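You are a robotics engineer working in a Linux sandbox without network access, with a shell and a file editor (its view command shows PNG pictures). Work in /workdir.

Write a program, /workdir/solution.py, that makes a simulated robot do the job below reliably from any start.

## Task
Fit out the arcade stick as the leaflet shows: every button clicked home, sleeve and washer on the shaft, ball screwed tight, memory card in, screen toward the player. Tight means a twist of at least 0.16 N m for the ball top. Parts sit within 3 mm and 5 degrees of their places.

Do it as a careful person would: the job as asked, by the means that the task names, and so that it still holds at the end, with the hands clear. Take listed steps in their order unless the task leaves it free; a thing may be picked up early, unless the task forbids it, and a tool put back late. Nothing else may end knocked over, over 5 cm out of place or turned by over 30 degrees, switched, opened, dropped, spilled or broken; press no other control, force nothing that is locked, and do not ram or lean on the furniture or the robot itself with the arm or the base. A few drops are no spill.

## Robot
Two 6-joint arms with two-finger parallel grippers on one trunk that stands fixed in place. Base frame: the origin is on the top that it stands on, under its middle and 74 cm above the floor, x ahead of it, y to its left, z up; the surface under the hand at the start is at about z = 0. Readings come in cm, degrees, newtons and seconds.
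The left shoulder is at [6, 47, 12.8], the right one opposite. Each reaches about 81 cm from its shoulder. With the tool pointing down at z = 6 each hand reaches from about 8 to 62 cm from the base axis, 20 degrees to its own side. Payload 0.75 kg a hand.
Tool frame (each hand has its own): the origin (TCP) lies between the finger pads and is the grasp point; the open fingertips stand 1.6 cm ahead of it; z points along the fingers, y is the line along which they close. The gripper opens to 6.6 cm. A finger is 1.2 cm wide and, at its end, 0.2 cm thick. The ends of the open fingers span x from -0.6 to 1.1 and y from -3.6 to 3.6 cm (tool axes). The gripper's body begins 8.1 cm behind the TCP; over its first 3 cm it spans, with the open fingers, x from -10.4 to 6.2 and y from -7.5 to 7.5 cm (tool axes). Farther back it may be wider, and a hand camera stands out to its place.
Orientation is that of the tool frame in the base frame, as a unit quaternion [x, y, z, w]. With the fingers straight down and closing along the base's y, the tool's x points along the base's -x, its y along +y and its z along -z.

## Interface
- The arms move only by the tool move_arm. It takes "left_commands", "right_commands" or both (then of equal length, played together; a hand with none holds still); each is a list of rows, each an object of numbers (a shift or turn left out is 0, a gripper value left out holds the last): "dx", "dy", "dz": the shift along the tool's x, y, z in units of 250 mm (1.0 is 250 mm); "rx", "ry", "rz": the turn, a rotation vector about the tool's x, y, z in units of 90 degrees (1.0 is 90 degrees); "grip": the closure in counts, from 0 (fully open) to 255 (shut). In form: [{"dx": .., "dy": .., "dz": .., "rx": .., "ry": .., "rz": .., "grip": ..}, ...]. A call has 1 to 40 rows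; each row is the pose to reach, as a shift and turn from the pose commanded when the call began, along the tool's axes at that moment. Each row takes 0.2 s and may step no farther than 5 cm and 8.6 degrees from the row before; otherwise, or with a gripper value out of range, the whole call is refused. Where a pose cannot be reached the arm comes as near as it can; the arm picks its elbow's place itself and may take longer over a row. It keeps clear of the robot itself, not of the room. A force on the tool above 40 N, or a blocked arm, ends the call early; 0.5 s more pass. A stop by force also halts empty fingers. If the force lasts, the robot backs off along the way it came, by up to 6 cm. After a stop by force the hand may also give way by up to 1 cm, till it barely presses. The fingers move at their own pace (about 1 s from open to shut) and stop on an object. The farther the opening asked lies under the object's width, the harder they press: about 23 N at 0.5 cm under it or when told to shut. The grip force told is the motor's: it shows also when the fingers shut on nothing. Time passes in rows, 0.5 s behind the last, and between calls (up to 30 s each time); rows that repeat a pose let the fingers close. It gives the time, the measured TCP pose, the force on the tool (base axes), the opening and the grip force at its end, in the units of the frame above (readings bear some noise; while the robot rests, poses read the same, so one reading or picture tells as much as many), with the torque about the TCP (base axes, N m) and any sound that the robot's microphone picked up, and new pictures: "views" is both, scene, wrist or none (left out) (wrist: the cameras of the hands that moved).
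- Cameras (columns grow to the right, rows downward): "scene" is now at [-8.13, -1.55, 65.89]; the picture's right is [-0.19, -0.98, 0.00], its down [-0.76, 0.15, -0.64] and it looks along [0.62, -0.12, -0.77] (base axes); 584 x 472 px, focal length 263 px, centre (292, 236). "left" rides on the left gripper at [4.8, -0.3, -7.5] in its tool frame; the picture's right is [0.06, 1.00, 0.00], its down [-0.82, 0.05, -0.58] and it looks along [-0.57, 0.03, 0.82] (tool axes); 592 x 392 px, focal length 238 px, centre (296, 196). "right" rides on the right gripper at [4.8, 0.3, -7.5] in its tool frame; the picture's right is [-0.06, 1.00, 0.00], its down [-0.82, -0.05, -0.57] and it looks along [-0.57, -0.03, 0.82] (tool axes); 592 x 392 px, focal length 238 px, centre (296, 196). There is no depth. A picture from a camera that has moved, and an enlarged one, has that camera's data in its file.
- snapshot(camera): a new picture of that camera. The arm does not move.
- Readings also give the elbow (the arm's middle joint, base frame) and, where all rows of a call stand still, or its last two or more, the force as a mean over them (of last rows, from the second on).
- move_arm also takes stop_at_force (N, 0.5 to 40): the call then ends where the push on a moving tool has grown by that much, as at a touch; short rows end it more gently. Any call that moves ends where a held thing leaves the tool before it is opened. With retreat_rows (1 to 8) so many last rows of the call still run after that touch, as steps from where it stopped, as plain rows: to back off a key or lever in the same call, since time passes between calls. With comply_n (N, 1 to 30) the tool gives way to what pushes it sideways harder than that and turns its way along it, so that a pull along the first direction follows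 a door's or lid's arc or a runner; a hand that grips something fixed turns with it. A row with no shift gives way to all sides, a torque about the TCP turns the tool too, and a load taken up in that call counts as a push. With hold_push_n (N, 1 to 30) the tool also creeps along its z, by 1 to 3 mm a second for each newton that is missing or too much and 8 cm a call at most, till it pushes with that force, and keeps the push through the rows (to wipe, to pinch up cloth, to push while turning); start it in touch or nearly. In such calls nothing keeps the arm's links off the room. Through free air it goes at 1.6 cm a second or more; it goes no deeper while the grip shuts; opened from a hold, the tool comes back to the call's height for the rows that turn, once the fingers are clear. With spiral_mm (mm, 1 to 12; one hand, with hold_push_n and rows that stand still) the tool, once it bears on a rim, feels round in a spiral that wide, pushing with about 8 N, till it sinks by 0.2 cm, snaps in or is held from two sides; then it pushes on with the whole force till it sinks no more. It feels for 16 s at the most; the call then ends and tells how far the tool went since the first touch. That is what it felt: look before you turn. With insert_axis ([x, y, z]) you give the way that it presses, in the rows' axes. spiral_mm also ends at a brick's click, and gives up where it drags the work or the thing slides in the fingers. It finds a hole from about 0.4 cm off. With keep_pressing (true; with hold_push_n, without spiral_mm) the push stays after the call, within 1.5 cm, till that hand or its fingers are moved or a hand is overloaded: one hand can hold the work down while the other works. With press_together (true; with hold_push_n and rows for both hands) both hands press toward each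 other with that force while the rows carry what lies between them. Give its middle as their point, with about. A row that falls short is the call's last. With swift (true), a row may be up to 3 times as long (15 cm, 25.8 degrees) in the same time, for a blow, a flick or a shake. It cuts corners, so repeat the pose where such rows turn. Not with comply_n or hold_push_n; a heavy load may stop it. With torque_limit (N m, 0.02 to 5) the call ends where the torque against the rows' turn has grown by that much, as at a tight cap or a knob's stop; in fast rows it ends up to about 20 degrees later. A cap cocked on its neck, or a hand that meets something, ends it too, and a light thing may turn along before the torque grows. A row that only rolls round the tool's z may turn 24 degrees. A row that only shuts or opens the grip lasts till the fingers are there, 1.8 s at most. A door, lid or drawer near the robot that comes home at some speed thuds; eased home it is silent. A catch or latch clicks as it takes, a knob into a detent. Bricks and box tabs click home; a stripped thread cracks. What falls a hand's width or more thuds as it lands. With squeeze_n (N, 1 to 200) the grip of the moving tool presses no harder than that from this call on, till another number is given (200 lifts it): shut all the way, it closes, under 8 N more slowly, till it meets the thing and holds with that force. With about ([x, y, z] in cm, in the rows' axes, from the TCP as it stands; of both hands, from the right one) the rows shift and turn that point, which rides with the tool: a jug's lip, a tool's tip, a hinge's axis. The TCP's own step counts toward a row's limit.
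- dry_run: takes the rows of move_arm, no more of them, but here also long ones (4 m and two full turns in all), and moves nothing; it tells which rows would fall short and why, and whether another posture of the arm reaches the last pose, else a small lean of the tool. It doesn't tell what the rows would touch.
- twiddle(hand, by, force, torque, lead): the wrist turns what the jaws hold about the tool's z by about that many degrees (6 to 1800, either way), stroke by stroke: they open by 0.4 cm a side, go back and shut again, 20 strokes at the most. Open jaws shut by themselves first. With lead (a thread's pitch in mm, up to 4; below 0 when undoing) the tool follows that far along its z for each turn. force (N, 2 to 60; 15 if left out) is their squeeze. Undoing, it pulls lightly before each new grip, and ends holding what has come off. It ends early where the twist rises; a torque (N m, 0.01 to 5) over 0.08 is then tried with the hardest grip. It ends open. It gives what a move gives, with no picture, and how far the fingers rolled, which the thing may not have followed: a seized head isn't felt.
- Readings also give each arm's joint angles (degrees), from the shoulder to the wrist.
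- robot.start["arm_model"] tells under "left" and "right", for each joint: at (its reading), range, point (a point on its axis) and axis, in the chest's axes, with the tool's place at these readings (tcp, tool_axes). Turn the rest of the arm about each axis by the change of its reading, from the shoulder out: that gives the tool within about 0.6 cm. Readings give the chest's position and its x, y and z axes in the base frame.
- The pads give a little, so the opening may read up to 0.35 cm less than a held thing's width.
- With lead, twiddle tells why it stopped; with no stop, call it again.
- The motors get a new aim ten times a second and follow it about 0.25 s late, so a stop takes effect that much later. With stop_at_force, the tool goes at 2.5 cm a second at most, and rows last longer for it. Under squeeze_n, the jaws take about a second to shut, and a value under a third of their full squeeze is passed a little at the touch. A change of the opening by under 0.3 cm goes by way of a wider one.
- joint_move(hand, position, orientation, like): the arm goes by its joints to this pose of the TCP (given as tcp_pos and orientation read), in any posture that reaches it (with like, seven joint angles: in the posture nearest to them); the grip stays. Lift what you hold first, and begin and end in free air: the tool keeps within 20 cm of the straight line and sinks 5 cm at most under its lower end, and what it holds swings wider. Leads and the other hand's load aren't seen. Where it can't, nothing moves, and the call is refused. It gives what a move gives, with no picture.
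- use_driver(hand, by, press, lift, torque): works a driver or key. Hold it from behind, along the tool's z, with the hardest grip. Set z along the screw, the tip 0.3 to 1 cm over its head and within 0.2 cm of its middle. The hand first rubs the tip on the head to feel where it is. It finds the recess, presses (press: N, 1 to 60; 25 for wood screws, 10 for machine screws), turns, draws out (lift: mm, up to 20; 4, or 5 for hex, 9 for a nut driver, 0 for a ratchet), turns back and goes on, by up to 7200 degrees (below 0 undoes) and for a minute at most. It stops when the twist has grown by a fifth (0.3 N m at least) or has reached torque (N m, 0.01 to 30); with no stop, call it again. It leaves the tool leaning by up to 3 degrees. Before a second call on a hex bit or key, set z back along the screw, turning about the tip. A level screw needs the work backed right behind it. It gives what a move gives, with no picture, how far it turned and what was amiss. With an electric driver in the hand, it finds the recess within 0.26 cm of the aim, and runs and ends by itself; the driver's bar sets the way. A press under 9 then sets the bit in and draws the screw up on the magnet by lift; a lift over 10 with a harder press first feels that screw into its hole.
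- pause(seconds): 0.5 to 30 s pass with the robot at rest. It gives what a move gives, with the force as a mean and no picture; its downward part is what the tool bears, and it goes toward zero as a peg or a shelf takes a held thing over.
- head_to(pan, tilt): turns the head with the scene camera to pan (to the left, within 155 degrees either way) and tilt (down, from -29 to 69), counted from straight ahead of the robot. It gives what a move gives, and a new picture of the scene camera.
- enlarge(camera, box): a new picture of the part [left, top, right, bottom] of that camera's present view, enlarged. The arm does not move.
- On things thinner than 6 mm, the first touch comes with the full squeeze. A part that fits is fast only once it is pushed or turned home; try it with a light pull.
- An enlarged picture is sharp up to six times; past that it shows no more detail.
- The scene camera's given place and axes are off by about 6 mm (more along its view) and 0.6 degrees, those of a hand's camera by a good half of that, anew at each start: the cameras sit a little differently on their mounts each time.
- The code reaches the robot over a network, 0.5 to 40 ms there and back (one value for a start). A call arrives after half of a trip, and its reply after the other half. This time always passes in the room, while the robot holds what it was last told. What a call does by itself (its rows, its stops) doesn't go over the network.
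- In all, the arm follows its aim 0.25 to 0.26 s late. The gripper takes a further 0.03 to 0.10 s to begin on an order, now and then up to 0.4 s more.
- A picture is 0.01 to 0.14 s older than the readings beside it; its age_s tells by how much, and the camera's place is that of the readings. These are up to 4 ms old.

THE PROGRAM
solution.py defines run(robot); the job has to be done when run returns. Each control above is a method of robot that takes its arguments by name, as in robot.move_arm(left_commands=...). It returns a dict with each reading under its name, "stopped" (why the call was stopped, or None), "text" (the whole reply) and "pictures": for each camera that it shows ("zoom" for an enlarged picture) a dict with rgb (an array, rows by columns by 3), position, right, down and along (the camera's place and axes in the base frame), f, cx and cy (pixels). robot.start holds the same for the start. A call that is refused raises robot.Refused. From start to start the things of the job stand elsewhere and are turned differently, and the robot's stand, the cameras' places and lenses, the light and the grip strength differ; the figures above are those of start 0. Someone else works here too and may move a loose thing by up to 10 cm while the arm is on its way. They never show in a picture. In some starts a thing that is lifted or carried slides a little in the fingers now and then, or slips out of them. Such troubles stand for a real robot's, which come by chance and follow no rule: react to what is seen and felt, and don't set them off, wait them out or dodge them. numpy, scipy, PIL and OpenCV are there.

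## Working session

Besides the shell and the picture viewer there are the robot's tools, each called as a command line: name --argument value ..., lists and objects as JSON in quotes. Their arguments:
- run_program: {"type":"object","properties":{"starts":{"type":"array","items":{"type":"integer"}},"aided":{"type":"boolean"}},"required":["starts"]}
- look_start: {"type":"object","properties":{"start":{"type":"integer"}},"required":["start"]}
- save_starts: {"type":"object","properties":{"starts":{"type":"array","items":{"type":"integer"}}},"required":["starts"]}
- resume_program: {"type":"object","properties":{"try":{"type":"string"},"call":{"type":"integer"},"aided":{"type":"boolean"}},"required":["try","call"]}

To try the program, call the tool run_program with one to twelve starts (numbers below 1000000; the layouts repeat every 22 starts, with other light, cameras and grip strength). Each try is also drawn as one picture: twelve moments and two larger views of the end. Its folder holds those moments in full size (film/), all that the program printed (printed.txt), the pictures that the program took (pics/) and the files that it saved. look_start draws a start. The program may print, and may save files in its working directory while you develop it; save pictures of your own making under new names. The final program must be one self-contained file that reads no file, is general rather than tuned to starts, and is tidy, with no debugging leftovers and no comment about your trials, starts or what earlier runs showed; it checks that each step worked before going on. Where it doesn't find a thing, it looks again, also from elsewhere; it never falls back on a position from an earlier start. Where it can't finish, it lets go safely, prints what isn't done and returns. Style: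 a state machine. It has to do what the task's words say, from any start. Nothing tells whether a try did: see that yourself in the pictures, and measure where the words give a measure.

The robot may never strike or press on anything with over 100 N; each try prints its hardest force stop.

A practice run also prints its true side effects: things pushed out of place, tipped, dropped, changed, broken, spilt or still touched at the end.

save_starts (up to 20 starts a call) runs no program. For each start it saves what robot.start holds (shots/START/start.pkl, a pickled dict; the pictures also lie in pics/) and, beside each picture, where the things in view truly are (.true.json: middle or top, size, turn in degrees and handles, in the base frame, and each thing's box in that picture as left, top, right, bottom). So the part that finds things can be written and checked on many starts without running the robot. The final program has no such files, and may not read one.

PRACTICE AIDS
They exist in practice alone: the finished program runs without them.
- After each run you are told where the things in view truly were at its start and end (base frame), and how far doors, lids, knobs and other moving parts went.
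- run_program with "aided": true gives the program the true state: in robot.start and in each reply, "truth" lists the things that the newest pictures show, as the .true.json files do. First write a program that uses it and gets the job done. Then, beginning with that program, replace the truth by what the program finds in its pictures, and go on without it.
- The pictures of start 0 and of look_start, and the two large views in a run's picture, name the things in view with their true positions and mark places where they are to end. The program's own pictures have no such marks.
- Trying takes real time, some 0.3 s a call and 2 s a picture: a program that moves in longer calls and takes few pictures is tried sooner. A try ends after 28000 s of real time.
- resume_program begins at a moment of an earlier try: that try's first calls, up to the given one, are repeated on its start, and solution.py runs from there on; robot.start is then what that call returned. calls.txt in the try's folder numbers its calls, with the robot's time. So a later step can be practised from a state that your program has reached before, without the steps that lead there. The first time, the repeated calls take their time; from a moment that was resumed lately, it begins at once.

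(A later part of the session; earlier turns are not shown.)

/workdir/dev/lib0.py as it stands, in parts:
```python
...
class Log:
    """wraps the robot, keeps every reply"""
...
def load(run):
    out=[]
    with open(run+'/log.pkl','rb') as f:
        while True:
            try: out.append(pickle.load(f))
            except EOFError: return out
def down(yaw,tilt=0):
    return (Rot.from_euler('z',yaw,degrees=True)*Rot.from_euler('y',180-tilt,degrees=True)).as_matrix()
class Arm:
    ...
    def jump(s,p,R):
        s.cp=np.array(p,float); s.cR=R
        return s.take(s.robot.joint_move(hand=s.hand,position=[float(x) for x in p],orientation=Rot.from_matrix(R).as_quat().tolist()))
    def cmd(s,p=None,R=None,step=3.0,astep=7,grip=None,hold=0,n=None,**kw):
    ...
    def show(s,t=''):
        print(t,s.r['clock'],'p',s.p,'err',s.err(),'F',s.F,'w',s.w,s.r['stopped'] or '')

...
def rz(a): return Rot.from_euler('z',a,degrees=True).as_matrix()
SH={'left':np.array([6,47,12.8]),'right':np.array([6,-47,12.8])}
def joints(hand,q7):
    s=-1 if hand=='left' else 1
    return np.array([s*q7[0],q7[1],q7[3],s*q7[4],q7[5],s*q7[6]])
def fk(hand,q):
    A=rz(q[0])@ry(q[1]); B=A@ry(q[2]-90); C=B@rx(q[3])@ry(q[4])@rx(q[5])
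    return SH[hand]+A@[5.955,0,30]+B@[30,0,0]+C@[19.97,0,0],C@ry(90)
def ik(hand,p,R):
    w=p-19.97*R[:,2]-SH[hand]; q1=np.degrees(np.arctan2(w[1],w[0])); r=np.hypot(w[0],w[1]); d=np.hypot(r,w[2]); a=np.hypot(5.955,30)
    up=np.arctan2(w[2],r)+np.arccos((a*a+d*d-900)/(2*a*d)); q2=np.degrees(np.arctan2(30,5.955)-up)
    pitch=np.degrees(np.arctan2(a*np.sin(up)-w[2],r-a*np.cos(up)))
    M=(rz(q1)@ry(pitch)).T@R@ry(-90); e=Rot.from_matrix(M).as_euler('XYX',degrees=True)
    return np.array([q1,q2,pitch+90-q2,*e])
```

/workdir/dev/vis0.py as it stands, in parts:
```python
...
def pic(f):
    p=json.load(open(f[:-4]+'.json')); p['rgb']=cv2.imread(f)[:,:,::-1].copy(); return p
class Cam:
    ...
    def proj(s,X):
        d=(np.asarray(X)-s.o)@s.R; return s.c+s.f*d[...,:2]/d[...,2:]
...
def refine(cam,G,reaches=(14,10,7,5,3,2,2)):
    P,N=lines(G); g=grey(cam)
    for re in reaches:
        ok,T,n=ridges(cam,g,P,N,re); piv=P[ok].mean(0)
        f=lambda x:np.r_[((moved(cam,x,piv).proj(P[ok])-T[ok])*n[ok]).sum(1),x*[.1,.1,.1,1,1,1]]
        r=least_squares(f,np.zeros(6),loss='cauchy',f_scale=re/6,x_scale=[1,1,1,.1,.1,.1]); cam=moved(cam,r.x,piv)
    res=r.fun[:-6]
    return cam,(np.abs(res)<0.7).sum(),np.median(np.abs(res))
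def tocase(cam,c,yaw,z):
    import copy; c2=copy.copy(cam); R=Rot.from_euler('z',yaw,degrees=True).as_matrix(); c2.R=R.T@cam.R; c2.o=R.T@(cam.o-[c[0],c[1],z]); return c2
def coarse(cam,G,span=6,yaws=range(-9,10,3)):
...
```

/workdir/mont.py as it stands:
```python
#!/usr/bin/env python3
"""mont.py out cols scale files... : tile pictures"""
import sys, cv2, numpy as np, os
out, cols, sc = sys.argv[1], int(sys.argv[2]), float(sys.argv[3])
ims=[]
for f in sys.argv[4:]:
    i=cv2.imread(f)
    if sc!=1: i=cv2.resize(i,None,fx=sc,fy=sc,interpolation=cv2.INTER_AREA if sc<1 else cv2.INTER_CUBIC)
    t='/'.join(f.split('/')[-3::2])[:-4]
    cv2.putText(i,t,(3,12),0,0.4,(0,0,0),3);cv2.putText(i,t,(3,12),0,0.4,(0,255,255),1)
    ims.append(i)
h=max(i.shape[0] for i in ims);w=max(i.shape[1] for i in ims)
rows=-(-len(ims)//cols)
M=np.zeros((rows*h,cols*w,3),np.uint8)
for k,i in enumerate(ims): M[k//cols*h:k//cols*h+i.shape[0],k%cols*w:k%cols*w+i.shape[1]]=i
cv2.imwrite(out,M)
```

```bash
cd /workdir; cat >> dev/vis0.py <<'EOF'
G1=dict(blue=(1.5,-0.6),white=(5.3,0.7),purple=(9.1,0.7),red=(0.8,-4.6),yellow=(4.6,-3.3),green=(8.4,-3.3),orange=(6.8,6.2),pink=(10.6,6.2),
  shaft=(-8.8,-1.2),rad=(1.562,1.257,3.078),slot=(-2.2,6.2,2.44,0.894),line=(4.21,),out=(8.777,))
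EOF
cat > /tmp/a.py <<'EOF'
import sys; sys.path.insert(0,'dev')
from vis0 import *; from lib0 import *
np.set_printoptions(suppress=True,precision=2,linewidth=200,floatmode='fixed',sign=' ')
run=sys.argv[1]
log={n:r for n,_,_,r in load(run)}; rec=pickle.load(open(run+'/rec.pkl','rb')); out=[]
for n,tag,cp,cR in rec:
    r=log[n]; p=np.array(r['right_tcp_pos']); R=Rot.from_quat(r['right_orientation']).as_matrix()
    q=joints('right',r['right_joint angles']); qm=ik('right',p,R); qc=ik('right',cp,cR)
    s=f'{n:3d} {tag:4s}'+(f' q{np.round(q).astype(int)}' if tag=='view' else '')+f' lag{qm-qc}'
    if 'reach' in r['text']: s+='REACH'
    if r['pictures']:
        t=[t for t in r['truth'] if 'case' in t['name']]
        if t: T=t[0]
        cw=Cam(pic(f'{run}/my/{n:04d}_right.png')); c0=tocase(cw,T['centre'],T['yaw'],5.6); c2,k,m=refine(coarse(c0,G1),G1)
        Rz=rz(T['yaw']); D=Rz@c2.R@cw.R.T; o=Rz@c2.o+[*T['centre'][:2],5.6]; pt=o+D@(p-cw.o); Rt=D@R
        s+=f' n{k:3d} {m:.2f} dp{pt-p} dq{ik("right",pt,Rt)-qm}'
        out.append((n,tag,qc,qm,p,R,pt,Rt,k,m))
    print(s)
pickle.dump(out,open(run+'/cal.pkl','wb'))
EOF
python3 /tmp/a.py runs/005_start10;python3 /tmp/a.py runs/005_start2 | head -24
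```

```text
  5 jump lag[-0.44 -0.09  1.02  0.20  0.04 -0.37]
  6 view q[ 66  18  83   2  82 -55] lag[-0.12  0.29  0.75 -0.07  0.09  0.36] n142 0.06 dp[ 0.40  0.14  0.20] dq[ 0.47  0.29 -0.86 -1.94  0.27 -1.58]
  7 view q[ 54   3  97   0  84  89] lag[ 0.22  1.93 -0.26  0.06  0.03 -0.17] n252 0.04 dp[ 0.00 -0.07  0.21] dq[ 0.77  0.10 -0.51 -1.50  0.83 -1.48]
  8 view q[ 67   6  96   3  76  29] lag[-0.31  0.26  0.72  0.07  0.40 -0.05] n305 0.08 dp[ 0.23 -0.17  0.19] dq[ 0.53  0.01 -0.44 -1.90  0.74 -1.51]
  9 view q[ 60 -10 108   4  86  51] lag[ 0.46  1.70 -0.18 -0.29 -0.34  0.05] n354 0.08 dp[ 0.24 -0.22  0.24] dq[ 0.56  0.17 -0.69 -1.75  1.04 -1.62]
 10 view q[ 55  12  84   7  85  47] lag[ 0.21 -0.08  0.87 -0.12  0.04 -0.02] n270 0.04 dp[ 0.05 -0.18  0.15] dq[ 0.64  0.07 -0.49 -1.77  0.85 -1.44]
 11 view q[ 56 -11 111  -4  84 -36] lag[-0.28  1.93 -0.34  0.15  0.26  0.02] n319 0.10 dp[ 0.58 -0.06  0.27] dq[ 0.44  0.24 -0.65 -2.13  0.17 -1.65]
 12 view q[ 68  -4 106   4  80  96] lag[-0.22  0.02  0.90 -0.12  0.36 -0.22] n338 0.07 dp[ 0.06 -0.09  0.19] dq[ 0.74  0.11 -0.55 -1.50  0.85 -1.49]
 13 view q[ 55  -6 104   0  88   9] lag[ 0.35  1.53  1.01  0.04 -0.24  0.50] n299 0.08 dp[ 0.37 -0.22  0.26] dq[ 0.59  0.16 -0.64 -2.14  0.74 -1.49]
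 14 view q[ 71  10  84   2  91 -23] lag[-0.16 -0.04  0.96 -0.10 -0.03  0.18] n193 0.09 dp[ 0.42 -0.03  0.19] dq[ 0.49  0.09 -0.53 -2.13  0.29 -1.66]
 15 view q[ 61 -21 116  -3  83 -45] lag[-0.05  1.72 -0.71  0.27  0.60 -0.24] n258 0.08 dp[ 0.68  0.06  0.24] dq[ 0.27  0.55 -0.83 -1.98  0.09 -1.93]
 16 view q[ 57 -23 121  -3  80 -25] lag[ 0.26  1.22 -0.40 -0.04  0.54 -0.19] n333 0.10 dp[ 0.57 -0.09  0.27] dq[ 0.56  0.31 -0.67 -2.23  0.30 -1.60]
 17 view q[ 67   3  93   2  89 -56] lag[-0.02 -0.08  1.02 -0.11 -0.07  0.55] n228 0.09 dp[ 0.53  0.05  0.13] dq[ 0.35  0.28 -0.65 -1.99  0.12 -1.72]
 18 view q[ 51   3  96   5  84  86] lag[ 0.06  1.11  0.09  0.12 -0.01 -0.23] n277 0.09 dp[ 0.03 -0.10  0.14] dq[ 0.59  0.23 -0.61 -1.34  0.91 -1.69]
 19 view q[64 17 75 -4 89 63] lag[-0.16  0.11  1.26  0.05 -0.52  0.38] n264 0.04 dp[ 0.10 -0.11  0.26] dq[ 0.56  0.10 -0.53 -1.63  0.82 -1.58]
 20 view q[ 47 -12 109  -1  82  59] lag[ 0.23  1.69 -0.01 -0.17 -0.07  0.15] n219 0.10 dp[ 0.20 -0.15  0.23] dq[ 0.71  0.40 -0.80 -1.77  1.04 -1.48]
 21 view q[ 52 -12 114  -1  75  91] lag[-0.21 -0.12 -0.05  0.07  0.39 -0.22] n205 0.04 dp[ 0.09 -0.08  0.19] dq[ 0.75  0.15 -0.50 -1.52  0.73 -1.58]
 22 view q[ 71   0 103  -2  77 -12] lag[-0.31 -0.10  1.01 -0.04 -0.34  0.09] n269 0.08 dp[ 0.48 -0.03  0.26] dq[ 0.35  0.16 -0.65 -1.99  0.56 -1.66]
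 23 view q[60  6 89 -3 84 41] lag[ 0.32  0.26  0.74 -0.04 -0.20  0.06] n231 0.03 dp[ 0.17 -0.17  0.22] dq[ 0.62 -0.03 -0.31 -1.89  0.56 -1.64]
 24 view q[ 46  -2 108   4  74  72] lag[ 0.19  1.70 -0.40 -0.31  0.82 -0.15] n210 0.09 dp[ 0.07 -0.14  0.14] dq[ 0.47  0.20 -0.54 -1.28  0.89 -1.87]
 25 view q[ 51  -9 114  -2  77  20] lag[-0.29  1.56 -0.13  0.08 -0.20  0.29] n250 0.06 dp[ 0.32 -0.24  0.24] dq[ 0.58  0.06 -0.46 -2.04  0.66 -1.46]
 26 view q[ 65  11  84   0  85  43] lag[-0.22 -0.07  1.37  0.03 -0.45 -0.32] n298 0.05 dp[ 0.16 -0.19  0.24] dq[ 0.56 -0.08 -0.32 -1.82  0.67 -1.64]
 27 view q[ 62 -15 120   2  75  48] lag[ 0.04  1.37 -0.04  0.04  0.17 -0.48] n318 0.07 dp[ 0.31 -0.17  0.29] dq[ 0.50  0.11 -0.69 -1.75  0.99 -1.72]
 28 base lag[ 0.17 -0.33  1.79  0.03 -0.25  0.35] n313 0.08 dp[ 0.19 -0.19  0.23] dq[ 0.59 -0.11 -0.31 -1.84  0.69 -1.58]
 29 j0   lag[-0.01  0.03  1.29 -0.06 -0.18  0.23]
 30 j0   lag[-0.17  0.13  1.11  0.01 -0.18 -0.16] n317 0.07 dp[ 0.17 -0.19  0.21] dq[ 0.62 -0.10 -0.28 -1.85  0.66 -1.56]
 31 j0   lag[-0.32  0.13  1.03 -0.00 -0.26 -0.15]
 32 j0   lag[-0.45  0.15  0.96 -0.00 -0.22 -0.14] n319 0.07 dp[ 0.20 -0.18  0.21] dq[ 0.57 -0.05 -0.33 -1.82  0.67 -1.59]
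 33 j0   lag[-0.37  0.11  0.96  0.08 -0.27 -0.26]
 34 j0   lag[-0.29  0.16  0.92  0.08 -0.28 -0.28] n319 0.07 dp[ 0.21 -0.20  0.22] dq[ 0.55 -0.08 -0.32 -1.83  0.69 -1.62]
 35 j0   lag[-0.34  0.17  0.88  0.08 -0.24 -0.18] n320 0.07 dp[ 0.20 -0.19  0.21] dq[ 0.55 -0.06 -0.31 -1.81  0.68 -1.62]
 36 j0   lag[-0.20  0.13  0.91  0.16 -0.32 -0.21]
 37 j0   lag[-0.06  0.15  0.86  0.16 -0.29 -0.33] n322 0.07 dp[ 0.23 -0.19  0.22] dq[ 0.53 -0.06 -0.34 -1.83  0.69 -1.66]
 38 j0   lag[-0.06  0.23  0.72  0.16 -0.23 -0.49]
 39 j0   lag[-0.00  0.19  0.73  0.16 -0.20 -0.46] n326 0.08 dp[ 0.20 -0.20  0.23] dq[ 0.56 -0.08 -0.33 -1.84  0.71 -1.60]
 40 j0   lag[-0.03  0.21  0.69  0.15 -0.18 -0.41]
 41 j0   lag[ 0.12  0.23  0.62 -0.26 -0.01  0.06] n319 0.07 dp[ 0.20 -0.18  0.21] dq[ 0.57 -0.05 -0.33 -1.83  0.68 -1.61]
 42 j0   lag[ 0.18  0.23  0.64 -0.09 -0.05 -0.07] n314 0.08 dp[ 0.20 -0.17  0.21] dq[ 0.59 -0.03 -0.36 -1.84  0.70 -1.59]
 43 j1   lag[ 0.18  0.15  0.64 -0.17 -0.03  0.08]
 44 j1   lag[ 0.18  0.03  0.58 -0.17  0.00  0.08] n315 0.08 dp[ 0.19 -0.17  0.21] dq[ 0.60 -0.02 -0.36 -1.84  0.70 -1.60]
 45 j1   lag[ 0.12  0.01  0.52 -0.08  0.00 -0.01]
 46 j1   lag[ 0.11  0.02  0.54 -0.06 -0.02  0.09] n317 0.07 dp[ 0.21 -0.17  0.23] dq[ 0.56 -0.02 -0.42 -1.83  0.76 -1.62]
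 47 j1   lag[ 0.15 -0.03  0.50 -0.14  0.01  0.15]
 48 j1   lag[ 0.13 -0.16  0.50 -0.14 -0.00  0.01] n319 0.08 dp[ 0.20 -0.17  0.23] dq[ 0.58 -0.04 -0.40 -1.83  0.74 -1.61]
 49 j1   lag[ 0.09 -0.21  0.54 -0.10 -0.11 -0.05] n310 0.08 dp[ 0.20 -0.18  0.24] dq[ 0.58 -0.09 -0.34 -1.85  0.70 -1.61]
 50 j1   lag[-0.03  0.29  0.46  0.02  0.02 -0.21]
 51 j1   lag[-0.00  0.46  0.38 -0.05  0.15 -0.15] n303 0.08 dp[ 0.20 -0.19  0.21] dq[ 0.57 -0.05 -0.34 -1.84  0.70 -1.61]
 52 j1   lag[ 0.01  0.62  0.35 -0.06  0.18 -0.26]
 53 j1   lag[ 0.04  0.81  0.29 -0.13  0.29 -0.31] n305 0.08 dp[ 0.20 -0.19  0.20] dq[ 0.57 -0.05 -0.31 -1.84  0.68 -1.61]
 54 j1   lag[-0.09  0.93  0.31  0.11  0.20 -0.29]
 55 j1   lag[-0.04  1.11  0.26 -0.05  0.22 -0.06] n307 0.08 dp[ 0.20 -0.20  0.21] dq[ 0.55 -0.07 -0.30 -1.82  0.67 -1.64]
 56 j1   lag[-0.10  1.65  0.29  0.02  0.17 -0.16] n308 0.08 dp[ 0.20 -0.18  0.22] dq[ 0.58 -0.06 -0.33 -1.84  0.67 -1.59]
 57 j2   lag[-0.05  1.63  0.16 -0.07  0.11 -0.20]
 58 j2   lag[-0.07  1.60  0.20 -0.07 -0.06 -0.22] n305 0.08 dp[ 0.20 -0.17  0.22] dq[ 0.59 -0.05 -0.36 -1.84  0.70 -1.58]
 59 j2   lag[ 0.01  1.60  0.10 -0.05  0.05 -0.01]
 60 j2   lag[ 0.03  1.57 -0.01 -0.05  0.04  0.01] n311 0.07 dp[ 0.20 -0.20  0.21] dq[ 0.57 -0.07 -0.32 -1.85  0.69 -1.61]
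 61 j2   lag[-0.08  1.56  0.12  0.05  0.01 -0.26]
 62 j2   lag[-0.10  1.48  0.08 -0.04 -0.10 -0.26] n310 0.07 dp[ 0.21 -0.18  0.21] dq[ 0.56 -0.04 -0.34 -1.84  0.69 -1.61]
 63 j2   lag[-0.01  1.56 -0.16 -0.07  0.03 -0.04] n301 0.08 dp[ 0.20 -0.20  0.23] dq[ 0.57 -0.11 -0.29 -1.83  0.68 -1.61]
 64 j2   lag[-0.01  1.52  0.04 -0.07  0.02 -0.04]
 65 j2   lag[-0.06  1.45  0.23 -0.06  0.21 -0.10] n309 0.08 dp[ 0.22 -0.19  0.21] dq[ 0.55 -0.06 -0.32 -1.83  0.66 -1.65]
 66 j2   lag[-0.09  1.46  0.33 -0.06  0.26 -0.13]
 67 j2   lag[-0.07  1.47  0.41 -0.06  0.32 -0.11] n308 0.08 dp[ 0.22 -0.19  0.21] dq[ 0.55 -0.05 -0.34 -1.84  0.68 -1.65]
 68 j2   lag[ 0.01  1.47  0.29 -0.16  0.36  0.00]
 69 j2   lag[ 0.05  1.46  0.41 -0.25  0.32  0.07] n306 0.07 dp[ 0.20 -0.19  0.22] dq[ 0.58 -0.07 -0.32 -1.82  0.68 -1.62]
 70 j2   lag[-0.01  1.35  0.70 -0.13  0.24 -0.00] n310 0.08 dp[ 0.20 -0.21  0.23] dq[ 0.56 -0.09 -0.31 -1.85  0.71 -1.62]
 71 j3   lag[-0.01  1.40  0.59 -0.11  0.10 -0.11]
 72 j3   lag[ 0.00  1.42  0.51 -0.41  0.17 -0.09] n313 0.08 dp[ 0.21 -0.20  0.23] dq[ 0.55 -0.08 -0.33 -1.84  0.71 -1.64]
 73 j3   lag[ 0.01  1.41  0.48 -0.20  0.16 -0.24]
 74 j3   lag[ 0.03  1.36  0.53 -0.24  0.07  0.16] n312 0.09 dp[ 0.21 -0.18  0.21] dq[ 0.56 -0.02 -0.39 -1.83  0.73 -1.62]
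 75 j3   lag[ 0.03  1.31  0.51 -0.38  0.12  0.10]
 76 j3   lag[ 0.01  1.32  0.46 -0.34  0.13  0.10] n318 0.08 dp[ 0.19 -0.18  0.19] dq[ 0.59 -0.03 -0.35 -1.83  0.69 -1.59]
 77 j3   lag[ 0.01  1.35  0.42 -0.26  0.10  0.06] n315 0.08 dp[ 0.19 -0.21  0.20] dq[ 0.55 -0.06 -0.35 -1.83  0.73 -1.61]
 78 j3   lag[-0.02  1.31  0.42  0.11  0.06  0.01]
 79 j3   lag[-0.04  1.30  0.39  0.32  0.04 -0.09] n318 0.07 dp[ 0.18 -0.21  0.20] dq[ 0.55 -0.07 -0.34 -1.82  0.74 -1.60]
 80 j3   lag[ 0.02  1.36  0.30 -0.05  0.12  0.29]
 81 j3   lag[ 0.03  1.33  0.30  0.16  0.06  0.32] n315 0.08 dp[ 0.16 -0.19  0.19] dq[ 0.61 -0.08 -0.30 -1.82  0.66 -1.54]
 82 j3   lag[ 0.02  1.32  0.20  0.28  0.20 -0.10]
 83 j3   lag[-0.13  1.30  0.22  0.32  0.15 -0.17] n319 0.08 dp[ 0.21 -0.18  0.21] dq[ 0.57 -0.03 -0.40 -1.85  0.73 -1.61]
 84 j3   lag[-0.17  1.31  0.21  0.23  0.17 -0.39] n312 0.07 dp[ 0.18 -0.18  0.21] dq[ 0.62 -0.06 -0.33 -1.86  0.70 -1.55]
 85 j4   lag[-0.21  1.28  0.24  0.14 -0.20 -0.40]
 86 j4   lag[-0.14  1.21  0.30 -0.10 -0.39 -0.26] n311 0.07 dp[ 0.20 -0.20  0.20] dq[ 0.57 -0.07 -0.29 -1.85  0.64 -1.61]
 87 j4   lag[-0.15  1.23  0.22 -0.07 -0.31 -0.19]
 88 j4   lag[-0.13  1.23  0.26 -0.04 -0.32 -0.15] n312 0.07 dp[ 0.21 -0.19  0.24] dq[ 0.57 -0.05 -0.39 -1.85  0.76 -1.59]
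 89 j4   lag[-0.10  1.25  0.20 -0.01 -0.26 -0.14]
 90 j4   lag[-0.21  1.18  0.32  0.07 -0.54 -0.40] n311 0.07 dp[ 0.20 -0.19  0.21] dq[ 0.58 -0.08 -0.30 -1.84  0.66 -1.61]
 91 j4   lag[-0.26  1.26  0.18  0.10 -0.30 -0.46] n314 0.07 dp[ 0.20 -0.20  0.21] dq[ 0.59 -0.09 -0.29 -1.84  0.66 -1.60]
 92 j4   lag[-0.26  1.24  0.21  0.10 -0.01 -0.45]
 93 j4   lag[-0.24  1.23  0.21  0.02  0.22 -0.30] n311 0.08 dp[ 0.24 -0.21  0.23] dq[ 0.53 -0.07 -0.35 -1.85  0.70 -1.68]
 94 j4   lag[-0.00  1.20  0.26 -0.11 -0.22 -0.03]
 95 j4   lag[ 0.01  1.20  0.28 -0.11  0.06 -0.01] n308 0.08 dp[ 0.22 -0.18  0.23] dq[ 0.57 -0.06 -0.35 -1.83  0.68 -1.63]
 96 j4   lag[-0.01  1.20  0.29 -0.16 -0.12 -0.02]
 97 j4   lag[-0.05  1.18  0.31  0.00  0.16 -0.22] n308 0.08 dp[ 0.19 -0.19  0.22] dq[ 0.59 -0.09 -0.31 -1.84  0.67 -1.60]
 98 j4   lag[-0.04  1.13  0.35 -0.02  0.14 -0.18] n307 0.08 dp[ 0.18 -0.19  0.21] dq[ 0.60 -0.07 -0.30 -1.86  0.67 -1.56]
  5 jump lag[-0.31  0.10  0.76  0.08  0.27 -0.11]
  6 view q[ 50  21  78   2  84 -71] lag[-0.17  0.54  0.29 -0.07  0.41  0.48] n193 0.10 dp[ 0.24  0.65  0.37] dq[ 1.20  0.60 -1.69 -2.06  0.22  3.34]
  7 view q[ 36  12  86   0  87  70] lag[ 0.18  2.03 -0.07  0.10 -0.17 -0.46] n149 0.10 dp[ 0.01 -0.09  0.36] dq[ 0.81 -0.84  0.44 -1.85 -0.56  1.44]
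  8 view q[ 48  10  91   4  78  10] lag[-0.12  1.10  0.30 -0.28  0.11  0.44] n203 0.05 dp[ 0.49  0.05  0.29] dq[ 0.42  0.18 -0.87 -1.85  0.05  2.34]
  9 view q[ 36  -3 101   3  88  28] lag[ 0.06  1.50  0.47  0.14 -0.61 -0.38] n319 0.10 dp[ 0.35  0.12  0.20] dq[ 1.16 -0.15 -0.35 -2.20 -0.69  2.00]
 10 view q[ 38  21  72   6  91  31] lag[-0.16 -0.02  1.48 -0.24 -0.48 -0.23] n148 0.13 dp[-0.26 -0.26  0.40] dq[ 1.23 -2.17  2.34 -2.89 -2.11  2.66]
 11 view q[ 33  -2 102  -5  83 -58] lag[ 0.36  1.88 -0.20  0.08  0.50  0.43] n310 0.15 dp[ 0.53  0.47  0.43] dq[ 1.49  0.57 -1.38 -2.24  0.06  3.24]
 12 view q[  46    0  101    4   82   74] lag[-0.16  0.23  0.02 -0.21  0.45 -0.26] n358 0.06 dp[ 0.09 -0.17  0.32] dq[ 0.93 -0.83  0.27 -2.12 -0.42  1.67]
 13 view q[ 34   1  94  -1  89 -12] lag[ 0.22  0.01  0.88  0.10 -0.18  0.42] n254 0.09 dp[ 0.36  0.19  0.31] dq[ 1.11  0.24 -0.86 -2.14 -0.07  3.08]
 14 view q[ 53  12  83   0  91 -41] lag[ 0.05 -0.15  1.32 -0.16 -0.83  0.56] n223 0.10 dp[ 0.45  0.50  0.27] dq[ 0.80  0.61 -1.41 -1.79 -0.18  2.25]
 15 view q[ 34 -14 110  -1  81 -72] lag[ 0.72  1.26 -0.06 -0.30  0.60  0.94] n353 0.12 dp[ 0.43  0.76  0.33] dq[ 2.26  0.89 -1.39 -2.30 -0.22  3.55]
 16 view q[ 29 -14 113   0  77 -54] lag[ 0.18  1.03 -0.22 -0.10  0.38 -0.10] n353 0.13 dp[ 0.46  0.26  0.46] dq[ 1.60  0.21 -0.99 -2.45 -0.17  2.73]
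 17 view q[ 47   6  88   1  90 -76] lag[-0.13 -0.01  0.94  0.03 -0.50  0.34] n291 0.09 dp[ 0.29  0.37  0.29] dq[ 1.28  0.06 -0.70 -2.33 -0.56  3.33]
 18 view q[ 33  12  84   4  89  68] lag[ 0.22  0.05  0.73 -0.07 -0.20 -0.39] n177 0.12 dp[-0.08 -0.21  0.34] dq[ 0.72 -1.10  0.77 -1.82 -0.71  1.50]
 19 view q[48 21 69 -4 90 46] lag[-0.10 -0.13  1.31  0.13 -0.35  0.65] n136 0.09 dp[ 0.13 -0.14  0.48] dq[ 0.63 -0.91  0.62 -2.01 -0.77  2.57]
 20 view q[ 26   0  96   0  82  38] lag[ 0.25  2.23 -0.24 -0.02 -0.04  0.13] n 62 0.04 dp[-1.31  0.68  0.81] dq[ 6.18 -4.75  4.48 -7.74 -4.01  8.60]
 21 view q[  30    0  103    0   76   68] lag[-0.28  1.64 -0.30  0.02  0.43 -0.53] n111 0.09 dp[ 0.02 -0.24  0.45] dq[ 0.85 -1.13  0.52 -2.22 -0.55  1.73]
 22 view q[ 50   1 101  -1  77 -33] lag[-0.33  0.09  0.60  0.37 -0.04  0.21] n244 0.10 dp[ 0.53  0.40  0.41] dq[ 0.76  0.56 -1.45 -1.87  0.18  2.53]
 23 view q[42 12 81 -2 85 23] lag[ 0.46 -0.09  1.26 -0.10 -0.56 -0.05] n109 0.10 dp[ 0.50  0.12  0.37] dq[ 0.40  0.90 -1.93 -1.56  1.07  1.07]
 24 view q[ 27  10  94   4  78  53] lag[ 0.17  2.25 -0.29 -0.01  0.37 -0.52] n 80 0.14 dp[-0.12 -0.10  0.48] dq[ 1.01 -1.76  1.36 -2.12 -1.63  1.60]
 25 view q[ 29   2 102  -2  78  -1] lag[-0.22  2.22 -0.24  0.24  0.22  0.33] n171 0.12 dp[ 0.53  0.04  0.37] dq[ 0.77  0.43 -1.20 -2.06  0.37  2.77]
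 26 view q[ 47  14  78   0  86  25] lag[-0.22 -0.11  1.26 -0.14 -0.40 -0.43] n176 0.06 dp[ 0.50 -0.21  0.33] dq[ 0.04 -0.12 -0.43 -1.56 -0.10  1.27]
 27 view q[ 37  -7 114   2  76  22] lag[ 0.63  1.98 -0.07 -0.33 -0.07  0.54] n283 0.06 dp[ 0.45  0.14  0.40] dq[ 1.13  0.10 -0.94 -2.25  0.04  2.32]
 28 base lag[-0.19 -0.15  1.07  0.05 -0.16  0.10] n216 0.07 dp[ 0.13 -0.25  0.43] dq[ 0.50 -0.83  0.25 -1.79 -0.21  2.10]Exception ignored on flushing sys.stdout:
BrokenPipeError: [Errno 32] Broken pipe
```

```bash
cd /workdir; cat >> dev/lib0.py <<'EOF'
def jac(hand,q):
    p,R=fk(hand,q); J=np.zeros((6,6))
    for j in range(6):
        d=q.copy(); d[j]+=0.01; p2,R2=fk(hand,d); J[:3,j]=(p2-p)/100/np.radians(0.01); J[3:,j]=Rot.from_matrix(R2@R.T).as_rotvec()/np.radians(0.01)
    return J
EOF
cat > /tmp/a.py <<'EOF'
import sys; sys.path.insert(0,'dev')
from vis0 import *; from lib0 import *
np.set_printoptions(suppress=True,precision=2,linewidth=200,floatmode='fixed',sign=' ')
for run in ('runs/005_start10','runs/005_start2'):
    log={n:r for n,_,_,r in load(run)}; rec=pickle.load(open(run+'/rec.pkl','rb')); X=[];Y=[];E=[]
    for n,tag,cp,cR in rec:
        r=log[n]; p=np.array(r['right_tcp_pos']); R=Rot.from_quat(r['right_orientation']).as_matrix()
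        q=joints('right',r['right_joint angles']); qm=ik('right',p,R); qc=ik('right',cp,cR)
        X.append(np.radians(qm-qc)); Y.append(jac('right',qm).T@np.r_[r['right_force'],r['right_ft_torque']]); E.append(q-qm)
    X=np.array(X);Y=np.array(Y); print('q-qm',np.mean(E,0),np.std(E,0))
    for j in range(6):
        k=np.polyfit(X[:,j],Y[:,j],1); print(j,k,'corr',round(np.corrcoef(X[:,j],Y[:,j])[0,1],2),'sd ratio',round(Y[:,j].std()/X[:,j].std(),1))
for s in range(11):
    d=pickle.load(open(f'shots/{s}/start.pkl','rb')); t=''
    for h in ('left','right'):
        c=Cam(d['pictures'][h]); R=Rot.from_quat(d[h+'_orientation']).as_matrix()
        t+=f" {R.T@(c.o-d[h+'_tcp_pos'])} {R.T@c.R[:,2]} {R.T@c.R[:,0]}"
    print(s,t)
EOF
python3 /tmp/a.py
```

```text
q-qm [-0.02  0.02 -0.01  0.03  0.03 -0.07] [ 0.04  0.05  0.05  0.06  0.07  0.07]
0 [ 11.29   0.01] corr 0.19 sd ratio 59.6
1 [-3.87  0.28] corr -0.16 sd ratio 24.7
2 [101.22  -0.45] corr 0.83 sd ratio 122.4
3 [ 5.73 -0.00] corr 0.15 sd ratio 38.5
4 [-18.92   0.11] corr -0.16 sd ratio 118.2
5 [ 0.19 -0.00] corr 0.04 sd ratio 4.8
q-qm [-0.02  0.02 -0.02  0.02  0.05 -0.05] [ 0.04  0.04  0.05  0.05  0.06  0.07]
0 [ 8.87 -0.02] corr 0.12 sd ratio 73.0
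1 [ 0.20  0.07] corr 0.01 sd ratio 25.2
2 [96.18 -0.62] corr 0.73 sd ratio 131.2
3 [ 3.48 -0.01] corr 0.07 sd ratio 46.6
4 [-13.89   0.02] corr -0.14 sd ratio 100.7
5 [ 1.35  0.00] corr 0.33 sd ratio 4.1
0  [ 4.74 -0.26 -7.52] [-0.57  0.03  0.82] [ 0.06  1.00 -0.00] [ 4.79  0.36 -7.39] [-0.57 -0.03  0.82] [-0.06  1.00 -0.00]
1  [ 4.83 -0.31 -7.58] [-0.57  0.03  0.82] [ 0.06  1.00  0.00] [ 4.82  0.20 -7.39] [-0.58 -0.03  0.82] [-0.06  1.00 -0.00]
2  [ 4.91 -0.33 -7.53] [-0.57  0.04  0.82] [ 0.06  1.00 -0.00] [ 4.74  0.19 -7.42] [-0.57 -0.03  0.82] [-0.06  1.00 -0.00]
3  [ 4.80 -0.34 -7.57] [-0.58  0.03  0.82] [ 0.06  1.00 -0.00] [ 4.73  0.31 -7.43] [-0.57 -0.03  0.82] [-0.06  1.00 -0.00]
4  [ 4.75 -0.27 -7.53] [-0.57  0.03  0.82] [ 0.06  1.00  0.00] [ 4.79  0.36 -7.41] [-0.57 -0.03  0.82] [-0.06  1.00  0.00]
5  [ 4.74 -0.23 -7.54] [-0.57  0.03  0.82] [ 0.06  1.00  0.00] [ 4.87  0.32 -7.41] [-0.57 -0.03  0.82] [-0.06  1.00  0.00]
6  [ 4.88 -0.32 -7.53] [-0.57  0.03  0.82] [ 0.06  1.00  0.00] [ 4.76  0.23 -7.39] [-0.57 -0.03  0.82] [-0.06  1.00 -0.00]
7  [ 4.79 -0.35 -7.58] [-0.57  0.04  0.82] [ 0.06  1.00 -0.00] [ 4.70  0.27 -7.38] [-0.57 -0.03  0.82] [-0.06  1.00 -0.00]
8  [ 4.89 -0.31 -7.53] [-0.57  0.04  0.82] [ 0.06  1.00 -0.00] [ 4.81  0.17 -7.39] [-0.57 -0.03  0.82] [-0.06  1.00  0.00]
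9  [ 4.70 -0.28 -7.45] [-0.57  0.03  0.82] [ 0.06  1.00  0.00] [ 4.81  0.33 -7.41] [-0.57 -0.03  0.82] [-0.06  1.00 -0.00]
10  [ 4.81 -0.33 -7.54] [-0.57  0.04  0.82] [ 0.06  1.00  0.00] [ 4.74  0.26 -7.43] [-0.57 -0.03  0.82] [-0.06  1.00  0.00]
```

```bash
cd /workdir; cat > solution.py <<'EOF'
import sys; sys.path.insert(0,'/workdir/dev')
from lib0 import *
from vis0 import *
np.set_printoptions(suppress=True,linewidth=200,precision=2)
def zoom(robot,cam,p,X,size):
    c=Cam(p); u=c.proj(X); h=max(size/2*c.f/np.linalg.norm(X-c.o),33); H,W=c.rgb.shape[:2]; w=h*W/H
    x=np.clip(u[0],w,W-w); y=np.clip(u[1],h,H-h)
    return robot.enlarge(camera=cam,box=[int(x-w),int(y-h),int(x+w),int(y+h)])
def run(robot):
    robot=Log(robot); rec=[]
    T={t['name']:np.array(t['centre']) for t in robot.start['truth']}
    L=Arm(robot,'left'); A=Arm(robot,'right')
    L.jump([20,26,12],down(-110))
    for g in (0,128,200,255):
        L.cmd(grip=g,hold=5,views='wrist'); L.show(f'g{g}')
        robot.enlarge(camera='left',box=[185,85,407,232])
    L.cmd([20,26,16],grip=0)
    for name,size in (('shaft sleeve',5),('dust washer',7),('memory card',10)):
        X=T[name]; d=X-SH['left']; yaw=np.degrees(np.arctan2(d[1],d[0]))+(50 if 'card' in name else 0); u=rz(yaw)[:,0]
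        L.cmd(np.r_[(X-7*u)[:2],12],down(yaw,40)); L.cmd(np.r_[(X-7*u)[:2],5],views='wrist'); L.show(name)
        zoom(robot,'left',L.r['pictures']['left'],X,size); L.cmd(L.cp+[0,0,8])
    L.jump([30,5,25],down(-90,55))
    for name,size in (('large yellow button',6),('ball top',6)):
        X=T[name]; yaw=70; u=rz(yaw)[:,0]
        A.jump(np.r_[(X-10*u)[:2],16],down(yaw,40)); A.cmd(np.r_[(X-10*u)[:2],6.5],views='wrist'); A.show(name)
        zoom(robot,'right',A.r['pictures']['right'],X,size); A.cmd(A.cp+[0,0,8])
    for yaw in (90,0):
        A.jump([30,-22,19],down(yaw)); p=robot.snapshot(camera='left')['pictures']['left']
        zoom(robot,'left',p,A.p+[0,0,4],16)
EOF
```

```text
(no output)
```

run_program --starts '[10]' --aided true

```text
start 10: the program ran to its end; ended at 41 s after 37 calls; force stops 0; side effects: none; picture: runs/006_start10/film.png
truly, at the start (base frame, cm): arcade stick case middle [23.6, -13.4, 4.5], turned -102.0 degrees; shaft sleeve middle [46.5, 3.3, 1.3], turned -149.0 degrees; dust washer middle [25.1, 10.5, 1.9], turned -105.0 degrees; memory card middle [42.5, 4.3, 3.3], turned -82.0 degrees; large red button middle [27.0, -37.9, 1.5], turned 146.0 degrees; large yellow button middle [42.7, -33.8, 1.5], turned 24.0 degrees; large green button middle [17.0, -34.7, 1.5], turned 65.0 degrees; large blue button middle [41.6, -41.1, 1.5], turned 78.0 degrees; large white button middle [51.4, -33.2, 1.5], turned 156.0 degrees; large purple button middle [24.5, -46.4, 1.5], turned -12.0 degrees; small orange button middle [35.8, -34.8, 1.5], turned -118.0 degrees; small pink button middle [40.8, -24.6, 1.5], turned 166.0 degrees; ball top middle [42.3, -6.8, 1.6], turned -48.0 degrees; leaflet middle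 [59.1, 53.0, 13.3], turned -90.0 degrees; red scrap tray middle [36.3, 34.0, 1.3], turned -90.0 degrees; processor fan middle [35.0, -63.5, 0.8], turned -90.0 degrees
truly, at the end (base frame, cm): arcade stick case middle [23.6, -13.4, 4.5], turned -102.0 degrees; dust washer middle [25.1, 10.5, 1.9], turned -105.0 degrees; memory card middle [42.5, 4.3, 3.3], turned -82.0 degrees; large red button middle [27.0, -37.9, 1.5], turned 146.0 degrees; large yellow button middle [42.7, -33.8, 1.5], turned 24.0 degrees; large green button middle [17.0, -34.7, 1.5], turned 65.0 degrees; large blue button middle [41.6, -41.1, 1.5], turned 78.0 degrees; large white button middle [51.4, -33.2, 1.5], turned 156.0 degrees; large purple button middle [24.5, -46.4, 1.5], turned -12.0 degrees; small orange button middle [35.8, -34.8, 1.5], turned -118.0 degrees; small pink button middle [40.8, -24.6, 1.5], turned 166.0 degrees; ball top middle [42.3, -6.8, 1.6], turned -48.0 degrees; peg holder middle [25.1, 10.5, 1.2], turned -105.0 degrees; leaflet middle [59.7, -7.3, 13.3], turned -89.0 degrees; red scrap tray middle [36.3, 34.0, 1.3], turned -90.0 degrees; new fan middle [23.3, 35.5, 2.8], turned -90.0 degrees
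g0 3.7 p [19.97 26.15 11.32] err [-0.03  0.15 -0.68  1.6   1.12  0.37] F [ 1.6 -3.3 -0.4] w 6.6 
g128 6.0 p [19.93 26.16 11.35] err [-0.07  0.16 -0.65  1.34  1.08  0.05] F [ 0.9 -1.9 -0.5] w 3.29 
g200 8.0 p [19.94 26.18 11.35] err [-0.06  0.18 -0.65  1.57  0.96  0.05] F [ 1.6 -0.8 -1.1] w 1.4 
g255 10.1 p [19.94 26.13 11.34] err [-0.06  0.13 -0.66  1.31  0.92  0.05] F [ 2.4 -1.9  1.1] w 0.0 
shaft sleeve 15.2 p [41.63  8.66  4.86] err [-0.11  0.23 -0.14  0.42  0.3   0.23] F [0.3 0.3 1.7] w 6.6 
dust washer 19.7 p [21.94 16.87  5.06] err [0.09 0.17 0.06 0.41 0.   0.1 ] F [-0.7 -0.3  1.7] w 6.6 
memory card 24.5 p [35.34  4.32  4.78] err [-0.16  0.08 -0.22  0.49  0.38  0.14] F [-0.1 -0.5  0.2] w 6.6 
large yellow button 31.8 p [ 39.27 -43.15   6.61] err [-0.01  0.05  0.11 -0.1   0.05  0.16] F [ 0.5 -0.7  1.2] w 6.6 
ball top 36.1 p [ 39.01 -16.16   6.64] err [ 0.13  0.04  0.14 -0.25  0.25  0.14] F [1.4 1.7 1.4] w 6.6
```

```bash
cd /workdir; ls runs/006_start10/my/*.png | xargs -n1 basename | tr '\n' ' '; Z=(runs/006_start10/my/*zoom.png); ./mont.py /tmp/m1.png 2 1 ${Z[0]} ${Z[2]} ${Z[9]} ${Z[10]};  ./mont.py /tmp/m2.png 3 0.75 ${Z[@]:4:5}
```

```text
0000_left.png 0000_right.png 0000_scene.png 0002_left.png 0003_zoom.png 0004_left.png 0005_zoom.png 0006_left.png 0007_zoom.png 0008_left.png 0009_zoom.png 0012_left.png 0013_zoom.png 0016_left.png 0017_zoom.png 0020_left.png 0021_zoom.png 0025_right.png 0026_zoom.png 0029_right.png 0030_zoom.png 0033_left.png 0034_zoom.png 0036_left.png 0037_zoom.png 
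```

View /tmp/m1.png

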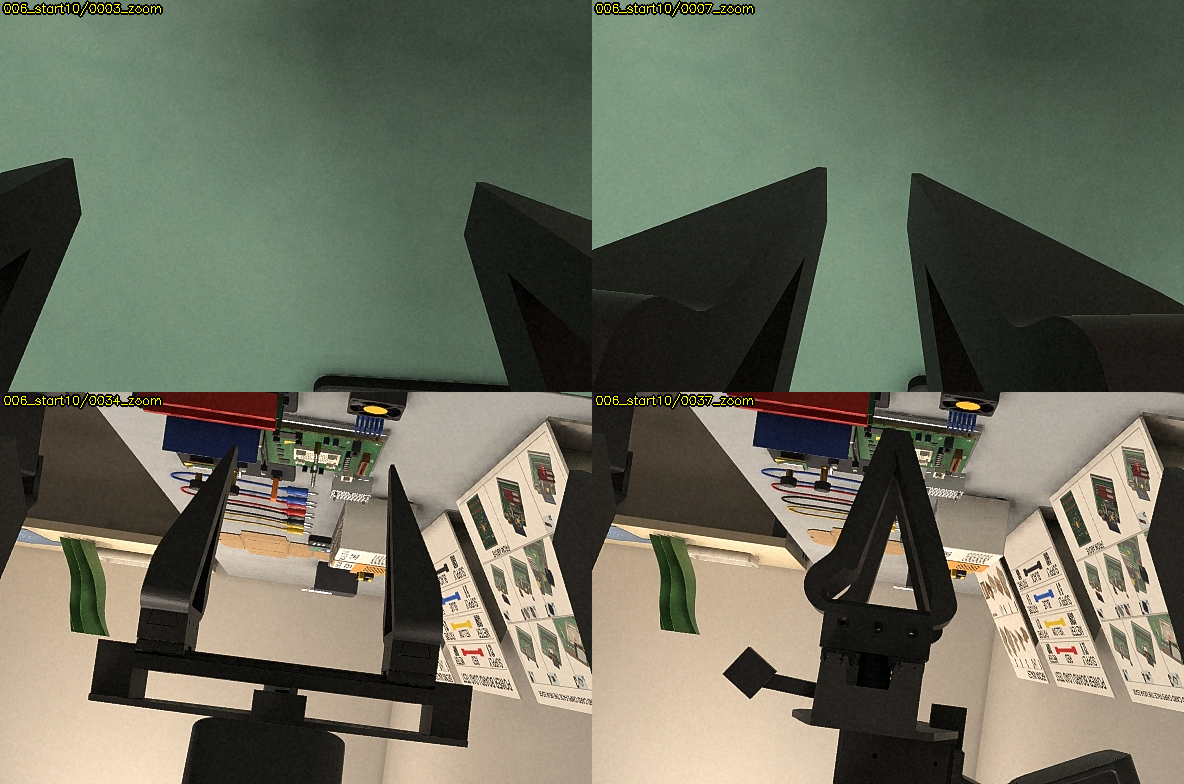

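View /tmp/m2.png

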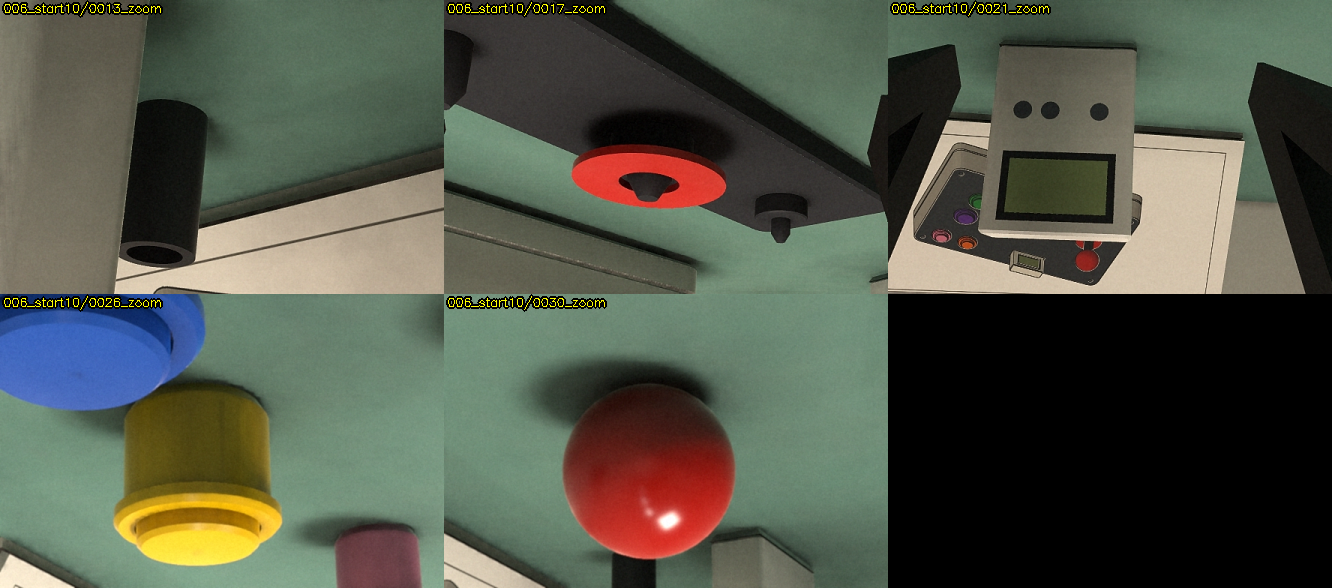

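```bash
cd /workdir; cat >> dev/vis0.py <<'EOF'
def side(cam,X,w=2.5,z0=-0.8,z1=4.2,res=0.0125,u=None):
    d=np.array([X[0],X[1],0])-cam.o*[1,1,0]; d/=np.linalg.norm(d)
    if u is None: u=np.cross(d,[0,0,1])
    A,Z=np.meshgrid(np.arange(-w,w,res),np.arange(z1,z0,-res))
    P=np.array([X[0],X[1],0])+A[...,None]*u+Z[...,None]*np.array([0,0,1.]); uv=cam.proj(P).astype(np.float32)
    im=cv2.remap(cam.rgb,uv[...,0],uv[...,1],cv2.INTER_CUBIC)[:,:,::-1].copy(); ov=im.copy()
    for a in np.arange(-np.floor(w*2)/2,w,.5):
        x=int((a+w)/res); cv2.line(ov,(x,0),(x,999),(255,255,255)); 
        if a%1==0: cv2.putText(im,f'{a:.0f}',(x-3,12),0,0.4,(0,255,255))
    for z in np.arange(np.ceil(z0*2)/2,z1,.5):
        y=int((z1-z)/res); cv2.line(ov,(0,y),(999,y),(255,255,255))
        if z%1==0: cv2.putText(im,f'{z:.0f}',(2,y+4),0,0.4,(0,255,255))
    return cv2.addWeighted(im,.8,ov,.2,0)
EOF
cat > /tmp/a.py <<'EOF'
import sys; sys.path.insert(0,'dev')
from vis0 import *; from lib0 import *
np.set_printoptions(suppress=True,precision=2,linewidth=200)
ims=[]
for f,c,y in [('runs/004_start1/pics/052_right.png',(30.4,-17.8),-89),('runs/004_start1/pics/057_right.png',(30.4,-17.8),-89),('runs/002_start0/pics/006_zoom.png',(26.4,-18.9),179)]:
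    c2,k,m=refine(coarse(tocase(Cam(pic(f)),c,y,5.6),G1),G1); print(k,m,c2.o)
    ims.append(side(c2,(-8.8,-1.2)))
# centre parts on their image
def at(cam,uv,z):
    d=cam.R@np.r_[(np.array(uv)-cam.c)/cam.f,1]; return cam.o+d*(z-cam.o[2])/d[2]
def bysize(cam,a,b,D):
    da=cam.R@np.r_[(np.array(a)-cam.c)/cam.f,1];db=cam.R@np.r_[(np.array(b)-cam.c)/cam.f,1]; da/=np.linalg.norm(da);db/=np.linalg.norm(db)
    m=(da+db)/np.linalg.norm(da+db); return cam.o+m*D/np.linalg.norm(da-db)
for n,a,b,D,z in (('0026',(114/.75,(521-294)/.75),(282.5/.75,(519-294)/.75),3.3,2.5),('0017',((572.5-444)/.75,170/.75),((726.5-444)/.75,186/.75),3.8,2.0),('0013',(119.5/.75,250/.75),(195.5/.75,255/.75),1.4,2.6)):
    c=Cam(pic(f'runs/006_start10/my/{n}_zoom.png')); X=bysize(c,a,b,D); print(X,c.o); c.o[2]+=z-X[2]; ims.append(side(c,X))
cv2.imwrite('/tmp/m1.png',np.vstack([np.hstack(ims[:3]),np.hstack(ims[3:])]))
EOF
python3 /tmp/a.py
```

```text
233 0.07999600531501903 [ 0.4   1.83 19.62]
255 0.1258107340860505 [  2.78 -12.85  13.93]
503 0.09354155283993787 [ 34.88 -16.75  60.29]
[ 43.2  -34.22   3.14] [ 36.18 -51.07   9.18]
[25.12  9.5   2.25] [17.71 24.13  7.79]
[47.03  1.03  2.54] [35.64 14.6   7.65]
```

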